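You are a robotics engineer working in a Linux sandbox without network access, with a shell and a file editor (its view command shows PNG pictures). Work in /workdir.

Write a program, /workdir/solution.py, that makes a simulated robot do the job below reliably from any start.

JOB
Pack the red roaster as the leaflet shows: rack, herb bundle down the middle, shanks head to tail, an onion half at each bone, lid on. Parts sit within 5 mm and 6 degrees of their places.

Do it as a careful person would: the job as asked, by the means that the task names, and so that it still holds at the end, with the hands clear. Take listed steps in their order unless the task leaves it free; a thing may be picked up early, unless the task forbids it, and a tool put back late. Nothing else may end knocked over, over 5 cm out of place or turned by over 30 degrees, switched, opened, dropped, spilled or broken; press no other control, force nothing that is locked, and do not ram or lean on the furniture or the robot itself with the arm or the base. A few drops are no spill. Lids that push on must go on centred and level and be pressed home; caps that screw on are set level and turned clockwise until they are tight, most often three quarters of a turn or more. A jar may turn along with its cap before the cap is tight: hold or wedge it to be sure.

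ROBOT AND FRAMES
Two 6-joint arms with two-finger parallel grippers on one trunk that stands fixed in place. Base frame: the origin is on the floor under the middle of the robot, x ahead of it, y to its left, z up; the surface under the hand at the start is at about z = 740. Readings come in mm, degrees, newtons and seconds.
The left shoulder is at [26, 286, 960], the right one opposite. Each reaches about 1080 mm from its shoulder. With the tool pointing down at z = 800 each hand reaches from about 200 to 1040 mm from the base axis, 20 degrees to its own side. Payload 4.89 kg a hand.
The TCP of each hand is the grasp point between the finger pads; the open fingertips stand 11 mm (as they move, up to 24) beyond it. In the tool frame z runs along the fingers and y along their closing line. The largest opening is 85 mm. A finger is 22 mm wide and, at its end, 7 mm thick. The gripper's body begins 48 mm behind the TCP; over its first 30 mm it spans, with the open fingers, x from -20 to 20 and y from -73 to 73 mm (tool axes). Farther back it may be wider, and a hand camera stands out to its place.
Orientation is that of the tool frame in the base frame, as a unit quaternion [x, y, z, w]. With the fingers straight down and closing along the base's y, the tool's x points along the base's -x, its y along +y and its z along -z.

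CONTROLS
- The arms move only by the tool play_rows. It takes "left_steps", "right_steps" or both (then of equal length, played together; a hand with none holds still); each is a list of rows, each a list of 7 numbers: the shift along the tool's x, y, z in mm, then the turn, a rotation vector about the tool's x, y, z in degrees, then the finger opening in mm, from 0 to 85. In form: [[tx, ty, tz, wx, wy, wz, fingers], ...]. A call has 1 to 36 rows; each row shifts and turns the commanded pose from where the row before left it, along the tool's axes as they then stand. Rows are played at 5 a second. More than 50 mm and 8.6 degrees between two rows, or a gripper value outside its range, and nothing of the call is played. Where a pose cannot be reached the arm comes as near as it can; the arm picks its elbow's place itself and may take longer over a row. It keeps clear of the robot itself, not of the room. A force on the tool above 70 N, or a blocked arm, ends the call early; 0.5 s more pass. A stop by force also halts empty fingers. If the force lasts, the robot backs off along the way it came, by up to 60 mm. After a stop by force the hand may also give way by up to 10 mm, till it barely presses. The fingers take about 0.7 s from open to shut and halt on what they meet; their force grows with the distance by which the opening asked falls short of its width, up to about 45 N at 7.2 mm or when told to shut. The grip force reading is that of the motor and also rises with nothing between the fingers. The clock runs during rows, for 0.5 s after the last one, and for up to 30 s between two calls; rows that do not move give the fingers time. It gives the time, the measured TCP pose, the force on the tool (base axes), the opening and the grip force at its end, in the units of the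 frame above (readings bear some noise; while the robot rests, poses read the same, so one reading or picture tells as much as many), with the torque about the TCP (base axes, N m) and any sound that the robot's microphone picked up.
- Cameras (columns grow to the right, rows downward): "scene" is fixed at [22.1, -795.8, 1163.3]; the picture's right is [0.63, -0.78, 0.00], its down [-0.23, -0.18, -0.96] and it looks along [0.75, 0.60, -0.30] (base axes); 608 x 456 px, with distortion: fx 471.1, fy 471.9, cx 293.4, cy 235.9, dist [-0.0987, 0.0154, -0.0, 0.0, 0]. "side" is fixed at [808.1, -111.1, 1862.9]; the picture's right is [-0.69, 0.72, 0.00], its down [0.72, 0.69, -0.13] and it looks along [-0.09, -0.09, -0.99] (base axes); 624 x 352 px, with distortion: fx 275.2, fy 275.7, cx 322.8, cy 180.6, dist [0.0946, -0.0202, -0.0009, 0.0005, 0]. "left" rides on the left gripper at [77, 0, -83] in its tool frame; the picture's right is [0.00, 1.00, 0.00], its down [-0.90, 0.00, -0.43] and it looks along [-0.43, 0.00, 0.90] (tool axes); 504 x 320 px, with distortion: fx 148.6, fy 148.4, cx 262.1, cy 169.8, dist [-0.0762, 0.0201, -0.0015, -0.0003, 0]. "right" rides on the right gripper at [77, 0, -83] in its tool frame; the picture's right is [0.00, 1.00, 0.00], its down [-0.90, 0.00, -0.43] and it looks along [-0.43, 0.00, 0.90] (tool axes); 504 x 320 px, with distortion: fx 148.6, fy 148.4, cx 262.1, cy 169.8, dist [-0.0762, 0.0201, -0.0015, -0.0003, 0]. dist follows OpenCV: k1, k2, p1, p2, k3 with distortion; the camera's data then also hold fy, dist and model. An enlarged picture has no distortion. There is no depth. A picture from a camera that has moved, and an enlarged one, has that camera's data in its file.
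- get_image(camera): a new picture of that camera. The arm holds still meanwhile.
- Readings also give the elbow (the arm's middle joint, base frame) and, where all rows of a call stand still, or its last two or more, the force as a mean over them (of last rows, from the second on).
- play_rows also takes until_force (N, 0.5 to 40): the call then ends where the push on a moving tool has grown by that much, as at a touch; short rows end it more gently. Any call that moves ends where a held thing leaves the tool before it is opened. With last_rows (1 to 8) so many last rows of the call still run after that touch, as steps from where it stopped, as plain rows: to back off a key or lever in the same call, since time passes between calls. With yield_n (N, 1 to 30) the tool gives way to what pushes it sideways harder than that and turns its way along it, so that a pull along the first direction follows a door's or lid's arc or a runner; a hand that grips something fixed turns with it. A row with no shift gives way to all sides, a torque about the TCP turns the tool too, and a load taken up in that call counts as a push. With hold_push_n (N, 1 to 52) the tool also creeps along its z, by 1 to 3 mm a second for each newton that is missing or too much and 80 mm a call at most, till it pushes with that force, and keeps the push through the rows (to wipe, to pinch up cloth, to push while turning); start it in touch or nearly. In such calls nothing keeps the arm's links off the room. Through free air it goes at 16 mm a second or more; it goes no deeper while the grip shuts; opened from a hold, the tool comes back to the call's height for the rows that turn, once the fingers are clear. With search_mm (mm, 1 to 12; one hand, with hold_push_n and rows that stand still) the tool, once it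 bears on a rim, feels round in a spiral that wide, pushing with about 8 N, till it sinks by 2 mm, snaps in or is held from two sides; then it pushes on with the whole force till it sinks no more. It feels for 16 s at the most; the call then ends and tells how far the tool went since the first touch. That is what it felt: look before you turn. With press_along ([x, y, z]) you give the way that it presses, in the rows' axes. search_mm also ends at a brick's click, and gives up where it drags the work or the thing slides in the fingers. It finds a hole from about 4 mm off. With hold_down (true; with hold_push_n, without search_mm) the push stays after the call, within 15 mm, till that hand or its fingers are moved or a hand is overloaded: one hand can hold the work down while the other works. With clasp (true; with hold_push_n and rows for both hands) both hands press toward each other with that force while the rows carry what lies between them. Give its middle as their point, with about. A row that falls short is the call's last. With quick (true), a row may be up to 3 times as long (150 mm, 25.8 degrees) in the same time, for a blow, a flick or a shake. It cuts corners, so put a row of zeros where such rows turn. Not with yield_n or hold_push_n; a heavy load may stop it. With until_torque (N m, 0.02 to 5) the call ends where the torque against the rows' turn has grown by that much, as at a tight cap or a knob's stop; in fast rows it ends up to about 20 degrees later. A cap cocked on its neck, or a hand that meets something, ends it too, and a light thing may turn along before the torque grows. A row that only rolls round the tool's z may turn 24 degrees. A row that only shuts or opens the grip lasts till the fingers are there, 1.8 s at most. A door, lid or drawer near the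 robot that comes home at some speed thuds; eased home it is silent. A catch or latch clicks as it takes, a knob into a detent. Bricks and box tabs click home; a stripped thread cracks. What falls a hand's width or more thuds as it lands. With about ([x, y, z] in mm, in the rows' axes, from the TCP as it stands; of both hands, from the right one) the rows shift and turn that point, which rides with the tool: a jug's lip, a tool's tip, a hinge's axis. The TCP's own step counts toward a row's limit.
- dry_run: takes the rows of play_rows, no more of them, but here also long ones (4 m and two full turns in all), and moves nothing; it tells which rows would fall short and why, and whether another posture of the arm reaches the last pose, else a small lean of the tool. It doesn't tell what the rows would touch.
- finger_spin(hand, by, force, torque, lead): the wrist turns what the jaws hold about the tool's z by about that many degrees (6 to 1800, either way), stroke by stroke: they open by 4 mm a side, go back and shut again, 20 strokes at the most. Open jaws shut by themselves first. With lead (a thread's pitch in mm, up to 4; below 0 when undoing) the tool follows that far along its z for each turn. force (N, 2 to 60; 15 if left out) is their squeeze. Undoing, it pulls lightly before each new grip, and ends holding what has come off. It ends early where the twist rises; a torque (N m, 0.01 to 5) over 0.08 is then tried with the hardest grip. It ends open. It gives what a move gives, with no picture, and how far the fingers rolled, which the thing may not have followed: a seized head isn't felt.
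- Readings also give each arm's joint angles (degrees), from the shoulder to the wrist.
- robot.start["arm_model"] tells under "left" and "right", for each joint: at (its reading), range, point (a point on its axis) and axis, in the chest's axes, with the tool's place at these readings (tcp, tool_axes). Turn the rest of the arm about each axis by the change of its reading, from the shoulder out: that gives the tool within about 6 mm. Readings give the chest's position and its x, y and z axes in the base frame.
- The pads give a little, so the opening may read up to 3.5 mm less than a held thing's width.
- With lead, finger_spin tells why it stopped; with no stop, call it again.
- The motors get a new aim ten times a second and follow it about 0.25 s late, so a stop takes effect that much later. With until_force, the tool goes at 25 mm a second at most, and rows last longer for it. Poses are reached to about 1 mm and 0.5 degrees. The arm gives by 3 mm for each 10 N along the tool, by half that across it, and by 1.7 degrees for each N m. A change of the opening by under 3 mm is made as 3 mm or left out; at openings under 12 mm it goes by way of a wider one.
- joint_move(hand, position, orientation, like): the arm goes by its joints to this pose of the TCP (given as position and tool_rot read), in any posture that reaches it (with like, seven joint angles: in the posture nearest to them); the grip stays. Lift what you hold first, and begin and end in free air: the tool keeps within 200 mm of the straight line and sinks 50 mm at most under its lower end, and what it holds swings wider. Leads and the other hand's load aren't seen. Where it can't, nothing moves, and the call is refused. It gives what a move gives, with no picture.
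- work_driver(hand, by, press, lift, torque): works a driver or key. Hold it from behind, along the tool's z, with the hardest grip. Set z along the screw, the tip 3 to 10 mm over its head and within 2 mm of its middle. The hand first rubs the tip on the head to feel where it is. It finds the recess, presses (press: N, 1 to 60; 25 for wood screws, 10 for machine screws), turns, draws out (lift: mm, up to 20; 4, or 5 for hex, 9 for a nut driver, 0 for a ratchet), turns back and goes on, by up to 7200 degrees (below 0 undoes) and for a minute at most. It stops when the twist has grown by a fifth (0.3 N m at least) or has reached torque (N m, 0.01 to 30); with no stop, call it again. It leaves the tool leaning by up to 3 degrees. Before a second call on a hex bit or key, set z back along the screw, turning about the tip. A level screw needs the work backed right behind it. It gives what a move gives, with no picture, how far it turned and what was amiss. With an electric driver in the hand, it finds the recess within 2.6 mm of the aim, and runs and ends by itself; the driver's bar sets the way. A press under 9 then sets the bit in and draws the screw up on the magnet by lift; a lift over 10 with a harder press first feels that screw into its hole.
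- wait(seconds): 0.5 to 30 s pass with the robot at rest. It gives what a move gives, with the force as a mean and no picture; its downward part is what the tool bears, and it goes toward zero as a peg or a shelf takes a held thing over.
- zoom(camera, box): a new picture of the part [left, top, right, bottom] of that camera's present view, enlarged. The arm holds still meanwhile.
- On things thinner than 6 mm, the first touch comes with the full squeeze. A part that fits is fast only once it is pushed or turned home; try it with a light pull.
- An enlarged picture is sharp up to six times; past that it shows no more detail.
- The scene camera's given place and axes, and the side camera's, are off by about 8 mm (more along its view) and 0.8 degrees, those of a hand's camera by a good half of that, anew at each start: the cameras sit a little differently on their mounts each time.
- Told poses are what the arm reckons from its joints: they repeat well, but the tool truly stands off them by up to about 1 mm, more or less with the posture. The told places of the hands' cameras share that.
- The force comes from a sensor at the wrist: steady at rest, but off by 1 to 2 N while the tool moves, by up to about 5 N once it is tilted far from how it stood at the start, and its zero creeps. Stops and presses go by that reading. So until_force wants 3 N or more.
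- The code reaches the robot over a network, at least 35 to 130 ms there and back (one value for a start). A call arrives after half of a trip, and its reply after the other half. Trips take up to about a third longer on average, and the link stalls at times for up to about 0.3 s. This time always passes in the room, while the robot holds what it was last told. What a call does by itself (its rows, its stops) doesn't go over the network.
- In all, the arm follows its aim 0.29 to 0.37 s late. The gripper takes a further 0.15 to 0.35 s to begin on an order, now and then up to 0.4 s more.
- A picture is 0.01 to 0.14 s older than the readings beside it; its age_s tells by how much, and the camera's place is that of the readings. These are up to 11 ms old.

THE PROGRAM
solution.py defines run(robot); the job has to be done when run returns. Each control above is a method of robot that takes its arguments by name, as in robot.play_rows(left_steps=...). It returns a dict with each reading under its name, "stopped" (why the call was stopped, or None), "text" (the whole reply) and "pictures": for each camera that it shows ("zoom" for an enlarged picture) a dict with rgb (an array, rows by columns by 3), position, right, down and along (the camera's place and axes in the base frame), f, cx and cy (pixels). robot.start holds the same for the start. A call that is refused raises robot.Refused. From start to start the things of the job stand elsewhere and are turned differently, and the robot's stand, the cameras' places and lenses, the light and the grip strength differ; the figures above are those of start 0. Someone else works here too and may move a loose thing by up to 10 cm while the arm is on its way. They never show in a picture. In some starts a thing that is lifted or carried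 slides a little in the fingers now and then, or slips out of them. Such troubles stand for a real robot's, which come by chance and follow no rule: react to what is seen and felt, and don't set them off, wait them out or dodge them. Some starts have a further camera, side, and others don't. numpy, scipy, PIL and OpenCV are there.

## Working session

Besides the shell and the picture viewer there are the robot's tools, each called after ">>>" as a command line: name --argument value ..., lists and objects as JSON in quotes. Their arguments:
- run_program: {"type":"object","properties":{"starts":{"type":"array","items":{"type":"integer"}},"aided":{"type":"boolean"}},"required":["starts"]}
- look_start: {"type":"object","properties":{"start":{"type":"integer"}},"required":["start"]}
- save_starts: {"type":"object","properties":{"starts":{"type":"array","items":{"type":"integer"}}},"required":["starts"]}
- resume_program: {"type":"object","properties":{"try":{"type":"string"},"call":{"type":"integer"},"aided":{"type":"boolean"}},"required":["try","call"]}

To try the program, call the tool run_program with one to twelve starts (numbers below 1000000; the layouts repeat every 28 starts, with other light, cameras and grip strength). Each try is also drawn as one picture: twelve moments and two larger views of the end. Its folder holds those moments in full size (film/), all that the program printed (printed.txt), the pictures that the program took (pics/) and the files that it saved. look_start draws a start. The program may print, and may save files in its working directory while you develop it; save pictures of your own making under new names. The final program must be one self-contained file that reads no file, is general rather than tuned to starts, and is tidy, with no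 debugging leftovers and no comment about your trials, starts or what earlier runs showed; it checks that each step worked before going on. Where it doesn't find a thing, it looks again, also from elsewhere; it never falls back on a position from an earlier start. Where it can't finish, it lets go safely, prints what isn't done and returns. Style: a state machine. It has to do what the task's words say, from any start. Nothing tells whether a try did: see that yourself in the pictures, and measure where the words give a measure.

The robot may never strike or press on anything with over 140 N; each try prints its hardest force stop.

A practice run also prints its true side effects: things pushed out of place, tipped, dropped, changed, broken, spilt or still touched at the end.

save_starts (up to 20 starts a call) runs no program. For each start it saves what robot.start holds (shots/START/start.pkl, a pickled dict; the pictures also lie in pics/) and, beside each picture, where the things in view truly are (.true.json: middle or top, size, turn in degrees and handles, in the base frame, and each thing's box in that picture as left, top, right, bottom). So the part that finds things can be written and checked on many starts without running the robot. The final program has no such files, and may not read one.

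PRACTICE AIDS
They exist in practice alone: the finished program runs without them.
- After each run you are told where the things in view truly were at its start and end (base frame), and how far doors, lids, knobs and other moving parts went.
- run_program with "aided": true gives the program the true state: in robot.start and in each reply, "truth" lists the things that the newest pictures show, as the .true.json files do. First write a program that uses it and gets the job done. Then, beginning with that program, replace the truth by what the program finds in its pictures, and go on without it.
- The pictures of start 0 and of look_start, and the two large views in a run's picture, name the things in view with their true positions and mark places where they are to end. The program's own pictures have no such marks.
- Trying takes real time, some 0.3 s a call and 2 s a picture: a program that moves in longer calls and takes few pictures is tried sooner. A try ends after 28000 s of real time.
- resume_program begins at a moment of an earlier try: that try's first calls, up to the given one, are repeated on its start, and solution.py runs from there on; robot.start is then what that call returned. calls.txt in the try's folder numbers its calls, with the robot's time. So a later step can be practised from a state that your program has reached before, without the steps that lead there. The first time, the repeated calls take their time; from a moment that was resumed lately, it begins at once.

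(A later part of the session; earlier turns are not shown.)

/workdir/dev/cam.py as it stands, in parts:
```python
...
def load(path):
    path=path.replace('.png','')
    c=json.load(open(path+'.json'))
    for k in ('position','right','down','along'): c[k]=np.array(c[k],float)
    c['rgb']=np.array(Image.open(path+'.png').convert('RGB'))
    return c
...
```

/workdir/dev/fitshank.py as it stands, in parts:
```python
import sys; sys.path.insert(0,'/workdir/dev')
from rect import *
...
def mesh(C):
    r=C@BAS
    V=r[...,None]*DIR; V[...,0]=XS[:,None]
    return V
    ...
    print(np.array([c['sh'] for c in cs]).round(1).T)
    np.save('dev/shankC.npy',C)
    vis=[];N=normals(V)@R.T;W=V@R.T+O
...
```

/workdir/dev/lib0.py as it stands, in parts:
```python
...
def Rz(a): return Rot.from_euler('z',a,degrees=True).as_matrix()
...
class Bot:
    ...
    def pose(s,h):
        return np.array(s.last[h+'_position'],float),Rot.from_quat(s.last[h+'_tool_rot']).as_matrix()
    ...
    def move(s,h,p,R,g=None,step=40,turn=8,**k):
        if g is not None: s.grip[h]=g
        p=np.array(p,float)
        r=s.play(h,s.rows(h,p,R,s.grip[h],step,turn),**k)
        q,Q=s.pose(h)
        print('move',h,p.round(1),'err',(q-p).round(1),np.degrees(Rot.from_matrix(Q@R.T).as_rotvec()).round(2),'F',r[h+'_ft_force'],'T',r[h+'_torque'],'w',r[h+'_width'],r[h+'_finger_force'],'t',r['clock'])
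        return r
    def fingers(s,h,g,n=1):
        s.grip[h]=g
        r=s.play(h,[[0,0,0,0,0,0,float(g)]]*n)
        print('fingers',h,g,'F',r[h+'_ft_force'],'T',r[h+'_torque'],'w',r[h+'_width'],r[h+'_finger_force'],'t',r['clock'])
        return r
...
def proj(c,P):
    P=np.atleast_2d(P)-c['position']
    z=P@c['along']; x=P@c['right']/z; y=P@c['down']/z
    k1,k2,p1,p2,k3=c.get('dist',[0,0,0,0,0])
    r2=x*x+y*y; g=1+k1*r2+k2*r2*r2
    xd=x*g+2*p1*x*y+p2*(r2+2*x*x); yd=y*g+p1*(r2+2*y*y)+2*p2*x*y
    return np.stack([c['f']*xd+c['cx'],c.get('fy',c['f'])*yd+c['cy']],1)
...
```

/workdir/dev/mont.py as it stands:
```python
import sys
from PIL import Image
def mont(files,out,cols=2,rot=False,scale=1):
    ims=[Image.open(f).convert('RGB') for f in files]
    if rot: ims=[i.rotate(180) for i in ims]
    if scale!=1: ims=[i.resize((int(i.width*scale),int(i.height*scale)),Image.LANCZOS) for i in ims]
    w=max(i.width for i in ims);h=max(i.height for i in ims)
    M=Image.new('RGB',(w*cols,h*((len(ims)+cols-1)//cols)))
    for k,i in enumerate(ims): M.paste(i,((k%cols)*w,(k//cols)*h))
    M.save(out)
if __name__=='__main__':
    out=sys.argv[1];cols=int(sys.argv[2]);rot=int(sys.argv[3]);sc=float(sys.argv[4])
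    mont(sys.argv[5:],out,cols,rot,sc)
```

View /workdir/pics/m.png

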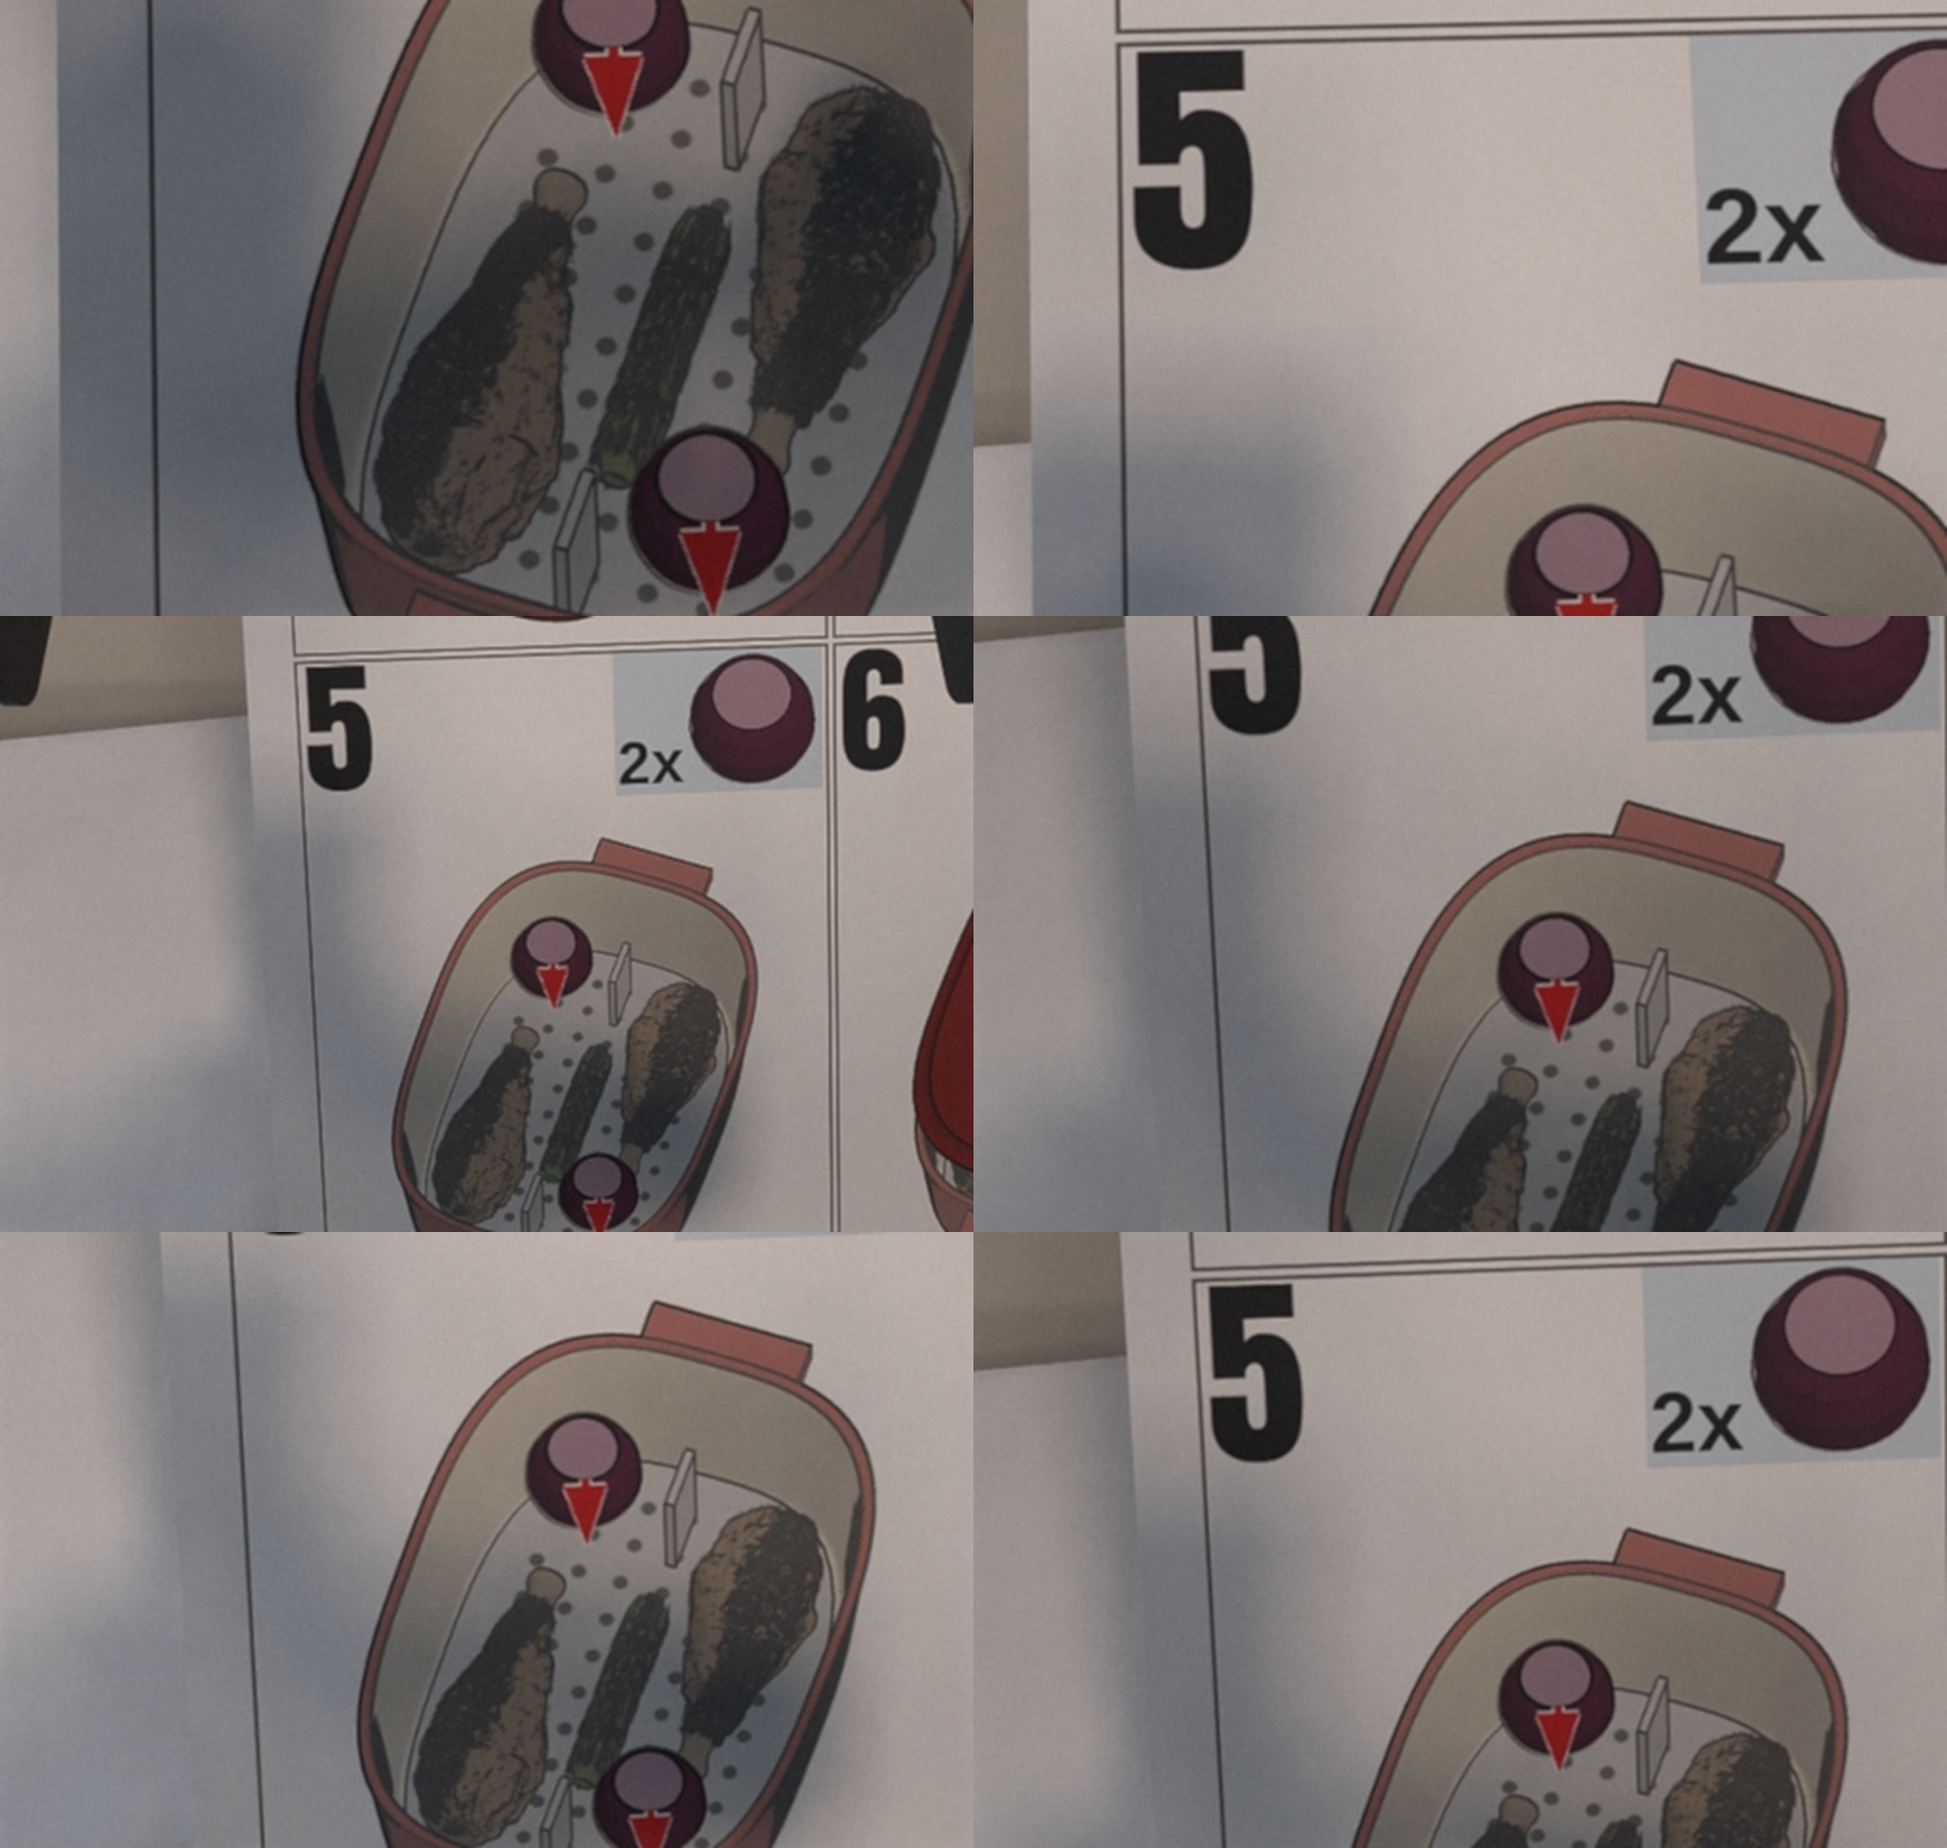

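```bash
cd /workdir; python3 dev/mont.py pics/m.png 4 1 1 $(ls runs/005_start0/pics/*zoom.png) $(ls runs/006_start0/pics/1[01][0-9]_zoom.png | tail -12); cat start0/pics/000_side.json; ls start0/pics; cat shots/0/pics/000_side.true.json | head -80
```

```text
{"position": [808.1, -111.1, 1862.9], "right": [-0.6916, 0.7222, 0.0], "down": [0.7161, 0.6858, -0.1297], "along": [-0.0937, -0.0897, -0.9916], "f": 275.2, "cx": 322.8, "cy": 180.6, "fy": 275.7, "dist": [0.0946, -0.0202, -0.0009, 0.0005, 0], "model": "radial", "age_s": 0.087}000_left.json
000_left.png
000_right.json
000_right.png
000_scene.json
000_scene.png
000_side.json
000_side.png
{"time_s": 0.0, "things": [{"name": "red roaster", "centre": [752.0, -324.0, 784.0], "size": [180.0, 290.0, 88.0], "yaw": -88.0, "tilt": 0, "foot_top_z": [740.0, 828.0], "box": [261, 136, 326, 202]}, {"name": "roasting rack", "centre": [750.0, -125.0, 771.0], "size": [149.0, 219.0, 62.0], "yaw": -95.0, "tilt": 0, "foot_top_z": [740.0, 802.0], "box": [305, 180, 358, 231]}, {"name": "seared lamb shank", "centre": [724.0, 101.0, 778.0], "size": [125.0, 54.0, 52.0], "yaw": -1.0, "tilt": 0, "foot_top_z": [752.0, 804.0], "box": [366, 228, 393, 255]}, {"name": "red onion half", "centre": [834.0, 146.0, 763.0], "size": [46.0, 46.0, 28.0], "yaw": 82.0, "tilt": 26, "foot_top_z": [739.0, 786.0], "box": [361, 264, 373, 278]}, {"name": "seared lamb shank", "centre": [723.0, 23.0, 778.0], "size": [125.0, 54.0, 52.0], "yaw": -1.0, "tilt": 0, "foot_top_z": [752.0, 804.0], "box": [351, 214, 378, 240]}, {"name": "red onion half", "centre": [839.0, 13.0, 766.0], "size": [46.0, 46.0, 28.0], "yaw": 86.0, "tilt": 0, "foot_top_z": [752.0, 780.0], "box": [335, 241, 347, 253]}, {"name": "herb bundle", "centre": [970.0, 122.0, 761.0], "size": [21.0, 90.0, 18.0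], "yaw": 180.0, "tilt": 0, "foot_top_z": [752.0, 770.0], "box": [329, 284, 348, 304]}, {"name": "red roaster lid", "centre": [753.0, -538.0, 770.0], "size": [184.0, 254.0, 60.0], "yaw": -89.0, "tilt": 0, "foot_top_z": [740.0, 800.0], "box": [227, 106, 289, 166]}, {"name": "white prep board", "centre": [815.0, 61.0, 746.0], "size": [150.0, 340.0, 12.0], "yaw": -91.0, "tilt": 0, "foot_top_z": [740.0, 752.0], "box": [312, 208, 397, 298]}]}
```

View /workdir/pics/m.png

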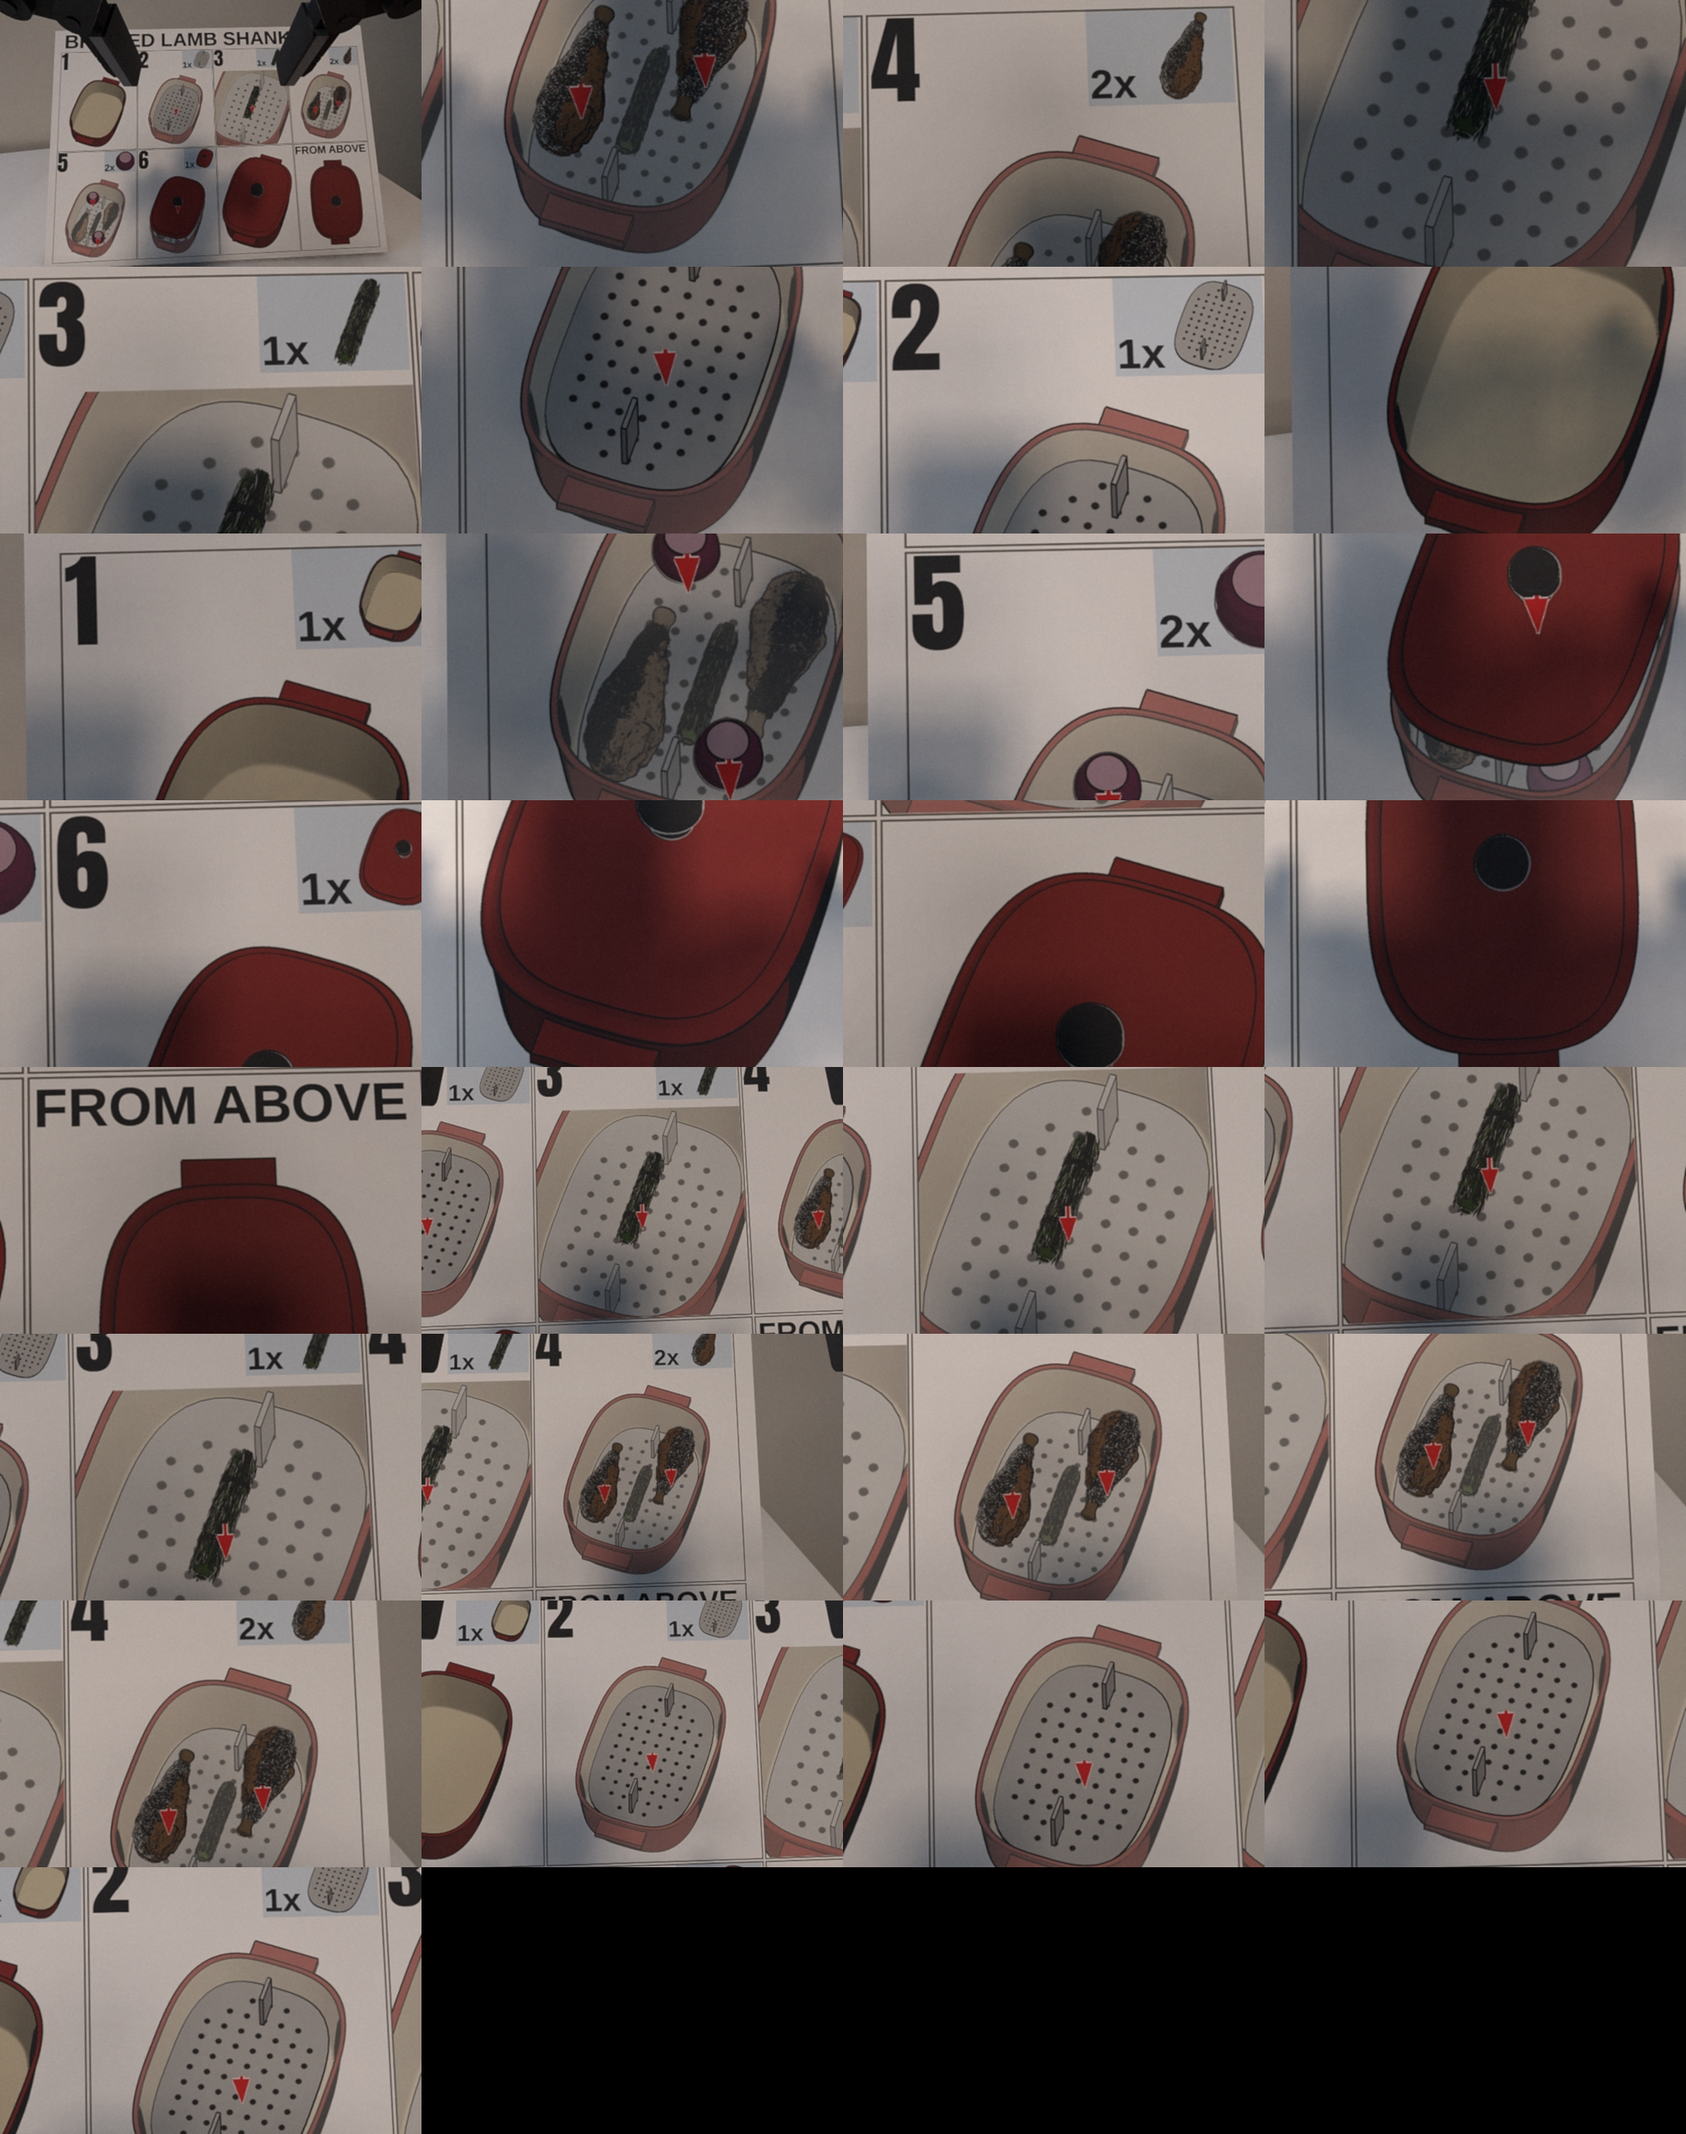

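View /workdir/start0/pics/000_side.png

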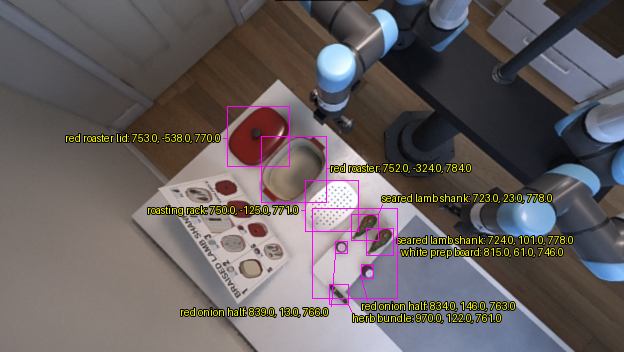

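```bash
cd /workdir; cat > dev/leaf.py <<'E'
import sys; sys.path.insert(0,'/workdir/dev')
from fitshank import *
im=np.array(Image.open('runs/005_start0/pics/018_zoom.png').convert('RGB').rotate(180).resize((504*4,319*4),Image.BICUBIC))[:,500:]
im=(255*np.clip(im/140.,0,1)**0.7).astype(np.uint8)
H={}
for k,p in enumerate([(948,183),(910,288),(872,394),(833,501),(794,608),(756,717),(716,825),(678,936),(637,1047),(596,1158)]): H[(5-k,1)]=p
H.update({(3,2):(753,360),(2,2):(714,466),(3,3):(634,326),(3,0):(990,427),(-3,0):(760,1081),(1,-1):(1034,678),(0,-1):(997,787),(-4,-1):(840,1227),(1,-3):(1275,747),(0,-3):(1237,856),(-1,-3):(1199,965),(-2,-3):(1162,1075),(-3,-3):(1124,1186)})
P=np.array([(i*18,j*18) for i,j in H],float);U=np.array(list(H.values()),float)
Hm,_=cv2.findHomography(P,U)
print((cv2.perspectiveTransform(P[None],Hm)[0]-U).round(1).T)
v=im.copy()
for g,p in zip(GRID,cv2.perspectiveTransform(GRID[None]*18,Hm)[0]):
    cv2.circle(v,tuple(p.round().astype(int)),4,(255,255,0),-1); cv2.putText(v,'%d,%d'%tuple(g),tuple(p.round().astype(int)),0,0.5,(0,255,0))
Image.fromarray(v).save('pics/m.png')
E
python3 dev/leaf.py
```

```text
[[-0.1  0.  -0.2  0.4  0.7 -0.3  0.4 -1.1  0.1  1.  -0.3 -0.1 -0.4  0.9
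  -1.3  0.5 -0.6  1.1 -0.6  0.1  0.5 -0.3 -0.4]
 [-0.3  0.   0.1 -0.1  0.5 -0.2  0.8 -0.4 -0.8 -0.4 -0.2  0.5 -0.5  1.4
   0.2 -0.4 -0.9  0.9 -0.4 -0.6 -0.   0.3  0.4]]
```

View /workdir/pics/m.png

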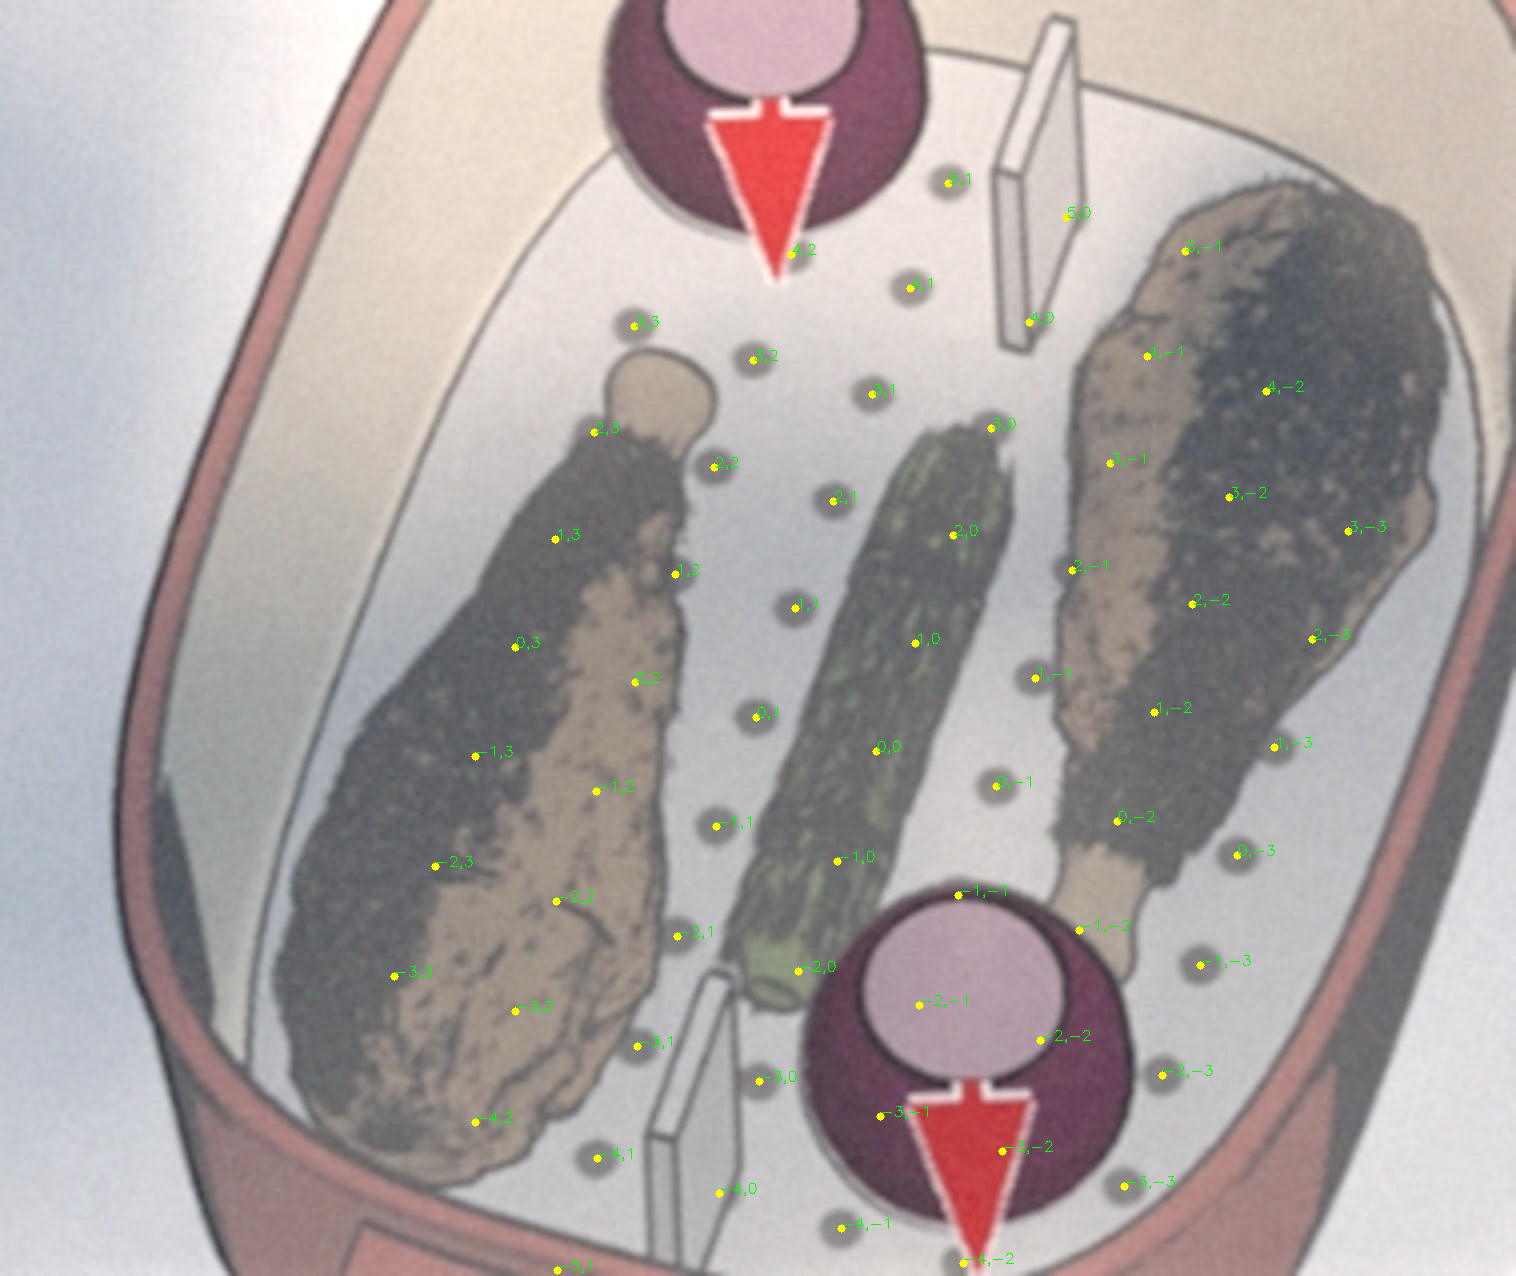

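```bash
cd /workdir; cat >> dev/leaf.py <<'E'
P3=[(*p,0) for p in P];U3=list(U)
for p,u in [((67,2,52.8),(996,170)),((67,-2,52.8),(1020,177)),((93,2,52.8),(1055,15)),((93,-2,52.8),(1075,20)),((67,2,0),(1003,346)),((67,-2,0),(1029,352)),((-67,2,52.8),(712,970)),((-67,-2,52.8),(735,976)),((-93,2,52.8),(648,1132)),((-93,-2,52.8),(675,1138))]:
    P3.append(p);U3.append(u)
P3=np.array(P3,float);U3=np.array(U3,float)
def pr(x,P):
    M=np.r_[x,1].reshape(3,4);q=np.atleast_2d(P)@M[:,:3].T+M[:,3];return q[:,:2]/q[:,2:]
x0=np.array([2,-6,0,876,-6,-2,-3,750,0,0,0.])
r=least_squares(lambda x:np.r_[(pr(x,P3)-U3).ravel(),x[10]*2000],x0,x_scale='jac');x=r.x
print(x,r.fun[46:].round(1))
def sym(a,b):
    r=least_squares(lambda p:np.r_[pr(x,p)[0]-a,pr(x,p*[-1,-1,1])[0]-b],np.array([0,0,10.]));return r.x.round(1),r.fun.round(1)
print('tips',sym((777,285),(978,1276)))
print('discs',sym((762,12),(964,989)))
print('bones',sym((660,400),(1090,945)))
C=np.load('dev/shankC.npy');V=mesh(C)
g=im.astype(np.float32)
lum=cv2.GaussianBlur(g.mean(2),(0,0),3)
def outline(q):
    W=V@Rot.from_euler('xyz',q[3:6],degrees=True).as_matrix().T+q[:3]
    out=[]
    for s in (1,-1):
        uv=pr(x,(W*[s,s,1]).reshape(-1,3)).reshape(*W.shape[:2],2)
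        m=np.zeros(im.shape[:2],np.uint8)
        for a,b in zip(uv[:-1],uv[1:]): cv2.fillConvexPoly(m,cv2.convexHull((np.vstack([a,b])*16).round().astype(np.int32)),1,shift=4)
        out.append(m)
    return out
# hand-traced outlines
A=[(607,395),(625,358),(660,348),(700,365),(717,400),(700,435),(683,470),(687,520),(685,630),(668,720),(663,800),(665,880),(655,980),(630,1030),(595,1095),(535,1140),(490,1175),(440,1185),(370,1170),(320,1135),(290,1070),(273,980),(292,900),(315,820),(360,720),(430,650),(480,585),(520,510),(570,455)]
B=[(1300,180),(1240,190),(1175,220),(1135,290),(1085,350),(1072,420),(1070,520),(1060,620),(1056,710),(1063,760),(1055,830),(1057,890),(1135,960),(1142,905),(1180,870),(1220,830),(1270,735),(1330,665),(1390,590),(1435,520),(1428,460),(1447,370),(1435,290),(1410,225),(1355,195)]
def res(q):
    o=[]
    for m,T in zip(outline(q),(A,B)):
        sd=cv2.GaussianBlur((edt(m==0)-edt(m)).astype(np.float32),(0,0),1.5);T=np.array(T,float)
        o.append(map_coordinates(sd,[T[:,1],T[:,0]],order=1)/6.5)
    return np.concatenate(o)
for free in ([0,1,5],[0,1,2,5],[0,1,2,3,4,5]):
    q=np.array([-28,42,26,0,0,0.])
    for it in range(8):
        f=res(q);J=np.stack([(res(q+np.eye(6)[k]*.7)-res(q-np.eye(6)[k]*.7))/1.4 for k in free],1)
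        q[free]-=np.linalg.solve(J.T@J+.02*np.eye(len(free)),J.T@f)
    print(q.round(1),np.sqrt((f**2).mean()))
    if len(free)==3: q3=q.copy()
v=im.copy()
for m in outline(q3): cv2.drawContours(v,cv2.findContours(m,cv2.RETR_EXTERNAL,cv2.CHAIN_APPROX_NONE)[0],-1,(255,255,0),2)
for X in (-45,-22,0,22,45):
    t=np.linspace(0,6.3,40);cv2.polylines(v,[pr(x,np.c_[0*t+X,9.5*np.cos(t),9+9*np.sin(t)]).round().astype(np.int32)],True,(0,255,255),1)
Image.fromarray(v).save('pics/m.png')
np.save('dev/leafcam.npy',x)
E
python3 dev/leaf.py
```

```text
[[-0.1  0.  -0.2  0.4  0.7 -0.3  0.4 -1.1  0.1  1.  -0.3 -0.1 -0.4  0.9
  -1.3  0.5 -0.6  1.1 -0.6  0.1  0.5 -0.3 -0.4]
 [-0.3  0.   0.1 -0.1  0.5 -0.2  0.8 -0.4 -0.8 -0.4 -0.2  0.5 -0.5  1.4
   0.2 -0.4 -0.9  0.9 -0.4 -0.6 -0.   0.3  0.4]]
[ 2.30842993e+00 -6.64942120e+00 -1.02457157e-01  8.75613657e+02
 -5.91547700e+00 -1.89103078e+00 -3.43644859e+00  7.51313665e+02
  1.77941937e-04  3.75578096e-05  7.01893335e-05] [-0.1 -2.9  2.3 -2.4 -4.8  0.6  1.5  3.   1.9  1.   2.4  2.6 -4.   0.3
 -0.1  2.1  2.5 -1.3  2.6  0.5  0.1]
tips (array([69.9, 37.5, -6.4]), array([ 0.6, -0. ,  0.5, -0. ]))
discs (array([69.8, 37.7, 74.2]), array([ 1.9, -0.1,  1.9, -0.1]))
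bones (array([31.7, 42.5, 23.2]), array([-1.6,  0.1, -1.6,  0.1]))
[-28.2  41.1  26.    0.    0.   -0.8] 0.9180045
[-28.1  41.1  25.6   0.    0.   -0.8] 0.91507965
[-28.3  41.   25.7   2.   -1.2  -0.7] 0.872522
```

View /workdir/pics/m.png

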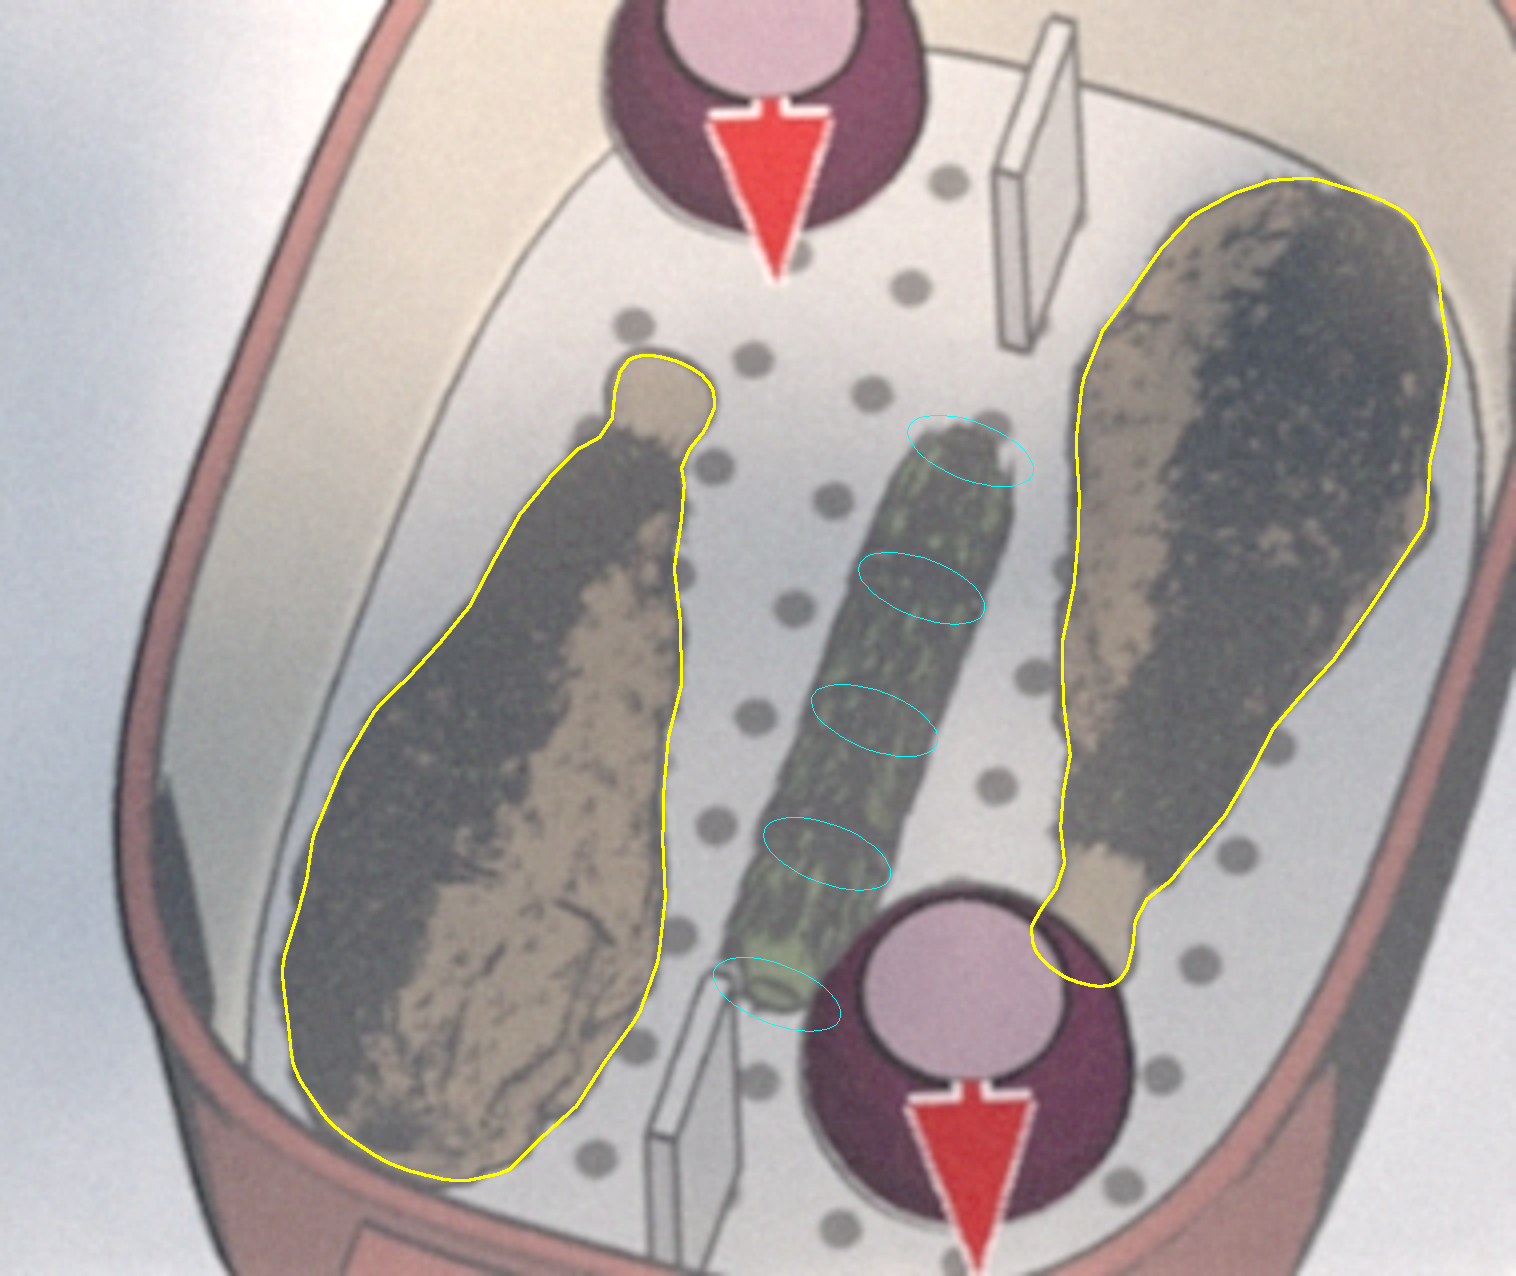

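```bash
cd /workdir; cat > dev/x7.py <<'E'
def run(robot):
    b=Bot(robot);h='right'
    c=robot.start['pictures']['scene']
    cam={k:np.array(c[k],float) if k in('position','right','down','along') else c[k] for k in c if k!='rgb'}
    print(robot.start['arm_model'])
    p=np.array([560.,-360,1020])
    def shot(size):
        q,R=b.pose(h);T=q-R[:,2]*55
        u,v=proj(cam,T)[0];hh=cam['f']*size/2/np.linalg.norm(T-cam['position']);w=hh*608/456
        robot.zoom(camera='scene',box=[int(u-w),int(v-hh),int(u+w),int(v+hh)])
        print('POSE',q.tolist(),b.last[h+'_tool_rot'],b.last[h+'_width'])
    d=p+[0,0,30]-cam['position'];d/=np.linalg.norm(d)
    z=np.array([0,0,-1.]);z-=d*(d@z);z/=np.linalg.norm(z)
    R=np.stack([d,np.cross(z,d),z],1)
    b.move(h,p,R@Rz(90));shot(260)
    b.move(h,p,R)
    for w in (85,58,46,20):
        b.fingers(h,w,3);shot(180)
    b.fingers(h,52,3)
    b.move(h,p,R@Rz(90));shot(180)
    b.move(h,p,R@Rz(180));shot(260)
E
cat dev/lib0.py dev/x7.py > solution.py
```

```text
(no output)
```

>>> run_program --starts '[0]' --aided true

```text
start 0: the program ran to its end; ended at 20 s after 16 calls; force stops 0; side effects: none; picture: runs/011_start0/film.png
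truly, at the start (base frame, mm): red roaster middle [752.0, -324.0, 784.0], turned -88.0 degrees; roasting rack middle [750.0, -125.0, 771.0], turned -95.0 degrees; seared lamb shank middle [724.0, 101.0, 778.0], turned -1.0 degrees; red onion half middle [834.0, 146.0, 763.0], turned 82.0 degrees; seared lamb shank middle [723.0, 23.0, 778.0], turned -1.0 degrees; red onion half middle [839.0, 13.0, 766.0], turned 86.0 degrees; herb bundle middle [970.0, 122.0, 761.0], turned 180.0 degrees; red roaster lid middle [753.0, -538.0, 770.0], turned -89.0 degrees; white prep board middle [815.0, 61.0, 746.0], turned -91.0 degrees
truly, at the end (base frame, mm): red roaster middle [752.0, -324.0, 784.0], turned -88.0 degrees; roasting rack middle [750.0, -125.0, 771.0], turned -95.0 degrees; seared lamb shank middle [724.0, 101.0, 778.0], turned -1.0 degrees; red onion half middle [834.0, 146.0, 763.0], turned 82.0 degrees; seared lamb shank middle [723.0, 23.0, 778.0], turned -1.0 degrees; red onion half middle [839.0, 13.0, 766.0], turned 86.0 degrees; herb bundle middle [970.0, 122.0, 761.0], turned 180.0 degrees; red roaster lid middle [753.0, -538.0, 770.0], turned -89.0 degrees; white prep board middle [815.0, 61.0, 746.0], turned -91.0 degrees
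.8, 286.3, 0.0], [107.0, 400.8, 422.0], [471.8, 307.6, 312.6], [440.3, 184.5, 312.6], [537.3, 159.7, 212.7]], 'axis': [[0.0, 0.0, -1.0], [0.2476, 0.9689, 0.0], [0.0, 0.0, 0.0], [0.2476, 0.9689, 0.0], [-0.2476, -0.9689, 0.0], [0.9689, -0.2476, 0.0006], [-0.0005, 0.0005, 1.0]], 'slides': [False, False, False, False, False, False, False], 'tcp': [537.3, 159.6, 70.7], 'tool_axes': [[-1.0, 0.0008, -0.0005], [0.0008, 1.0, -0.0005], [0.0005, -0.0005, -1.0]]}, 'right': {'at': [-1.39, 4.99, 0.0, 95.2, 100.16, 89.96, -1.34], 'range': [[-170.0, 170.0], [-95.0, 112.0], [0.0, 0.0], [2.0, 164.0], [-66.0, 273.0], [-170.0, 170.0], [-175.0, 175.0]], 'point': [[60.0, -420.0, 0.0], [63.4, -282.0, 0.0], [63.4, -282.0, 0.0], [97.1, -413.9, 423.4], [482.8, -423.3, 354.1], [485.9, -296.3, 354.1], [585.8, -298.7, 254.0]], 'axis': [[0.0, 0.0, 1.0], [0.0243, 0.9997, 0.0], [0.0, 0.0, 0.0], [0.0243, 0.9997, 0.0], [-0.0243, -0.9997, 0.0], [-0.9997, 0.0243, 0.0005], [-0.0004, 0.0008, -1.0]], 'slides': [False, False, False, False, False, False, False], 'tcp': [585.8, -298.6, 112.0], 'tool_axes': [[-1.0, 0.0009, 0.0004], [0.0009, 1.0, 0.0008], [-0.0004, 0.0008, -1.0]]}}
move right [ 560. -360. 1020.] err [ 0.1 -0.3 -0.3] [0.03 0.01 0.12] F [-0.3, 0.2, -0.1] T [0.0, -0.07, 0.04] w 85.1 0.0 t 4.1
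POSE [560.1, -360.3, 1019.7] [0.9, -0.428, -0.035, 0.073] 85.1
move right [ 560. -360. 1020.] err [ 0.4  1.3 -0.3] [ -5.94  -4.94 -47.72] F [0.3, -0.1, 0.4] T [0.03, 0.02, 0.01] w 85.1 0.1 t 6.1
fingers right 85 F [0.0, 0.0, 0.3] T [0.01, -0.02, 0.02] w 85.1 0.0 t 7.4
POSE [560.4, -358.9, 1019.8] [0.993, -0.082, -0.058, 0.055] 85.1
fingers right 58 F [-0.1, 0.1, 0.2] T [0.0, -0.03, 0.03] w 58.5 0.0 t 9.4
POSE [560.4, -358.9, 1019.8] [0.993, -0.082, -0.058, 0.055] 58.5
fingers right 46 F [0.0, 0.1, 0.5] T [0.01, -0.01, 0.02] w 46.5 0.1 t 11.1
POSE [560.4, -358.9, 1019.8] [0.993, -0.082, -0.058, 0.055] 46.5
fingers right 20 F [0.3, 0.2, 0.2] T [-0.01, 0.04, 0.02] w 20.4 0.0 t 13.1
POSE [560.4, -358.9, 1019.8] [0.993, -0.082, -0.058, 0.055] 20.4
fingers right 52 F [-0.1, 0.0, 0.5] T [0.02, -0.04, 0.03] w 52.4 0.1 t 15.1
move right [ 560. -360. 1020.] err [0.  0.  0.3] [-0.17 -0.14  0.14] F [0.1, 0.7, 0.4] T [-0.09, -0.01, 0.03] w 52.4 0.0 t 17.0
POSE [560.0, -360.0, 1020.3] [0.9, -0.428, -0.033, 0.074] 52.4
move right [ 560. -360. 1020.] err [-0.2  0.2  0.5] [ 0.01  0.32 -0.13] F [-0.1, 0.2, -0.2] T [-0.03, 0.0, 0.01] w 52.4 0.1 t 20.1
POSE [559.8, -359.8, 1020.5] [-0.332, 0.94, -0.026, -0.079] 52.4
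```

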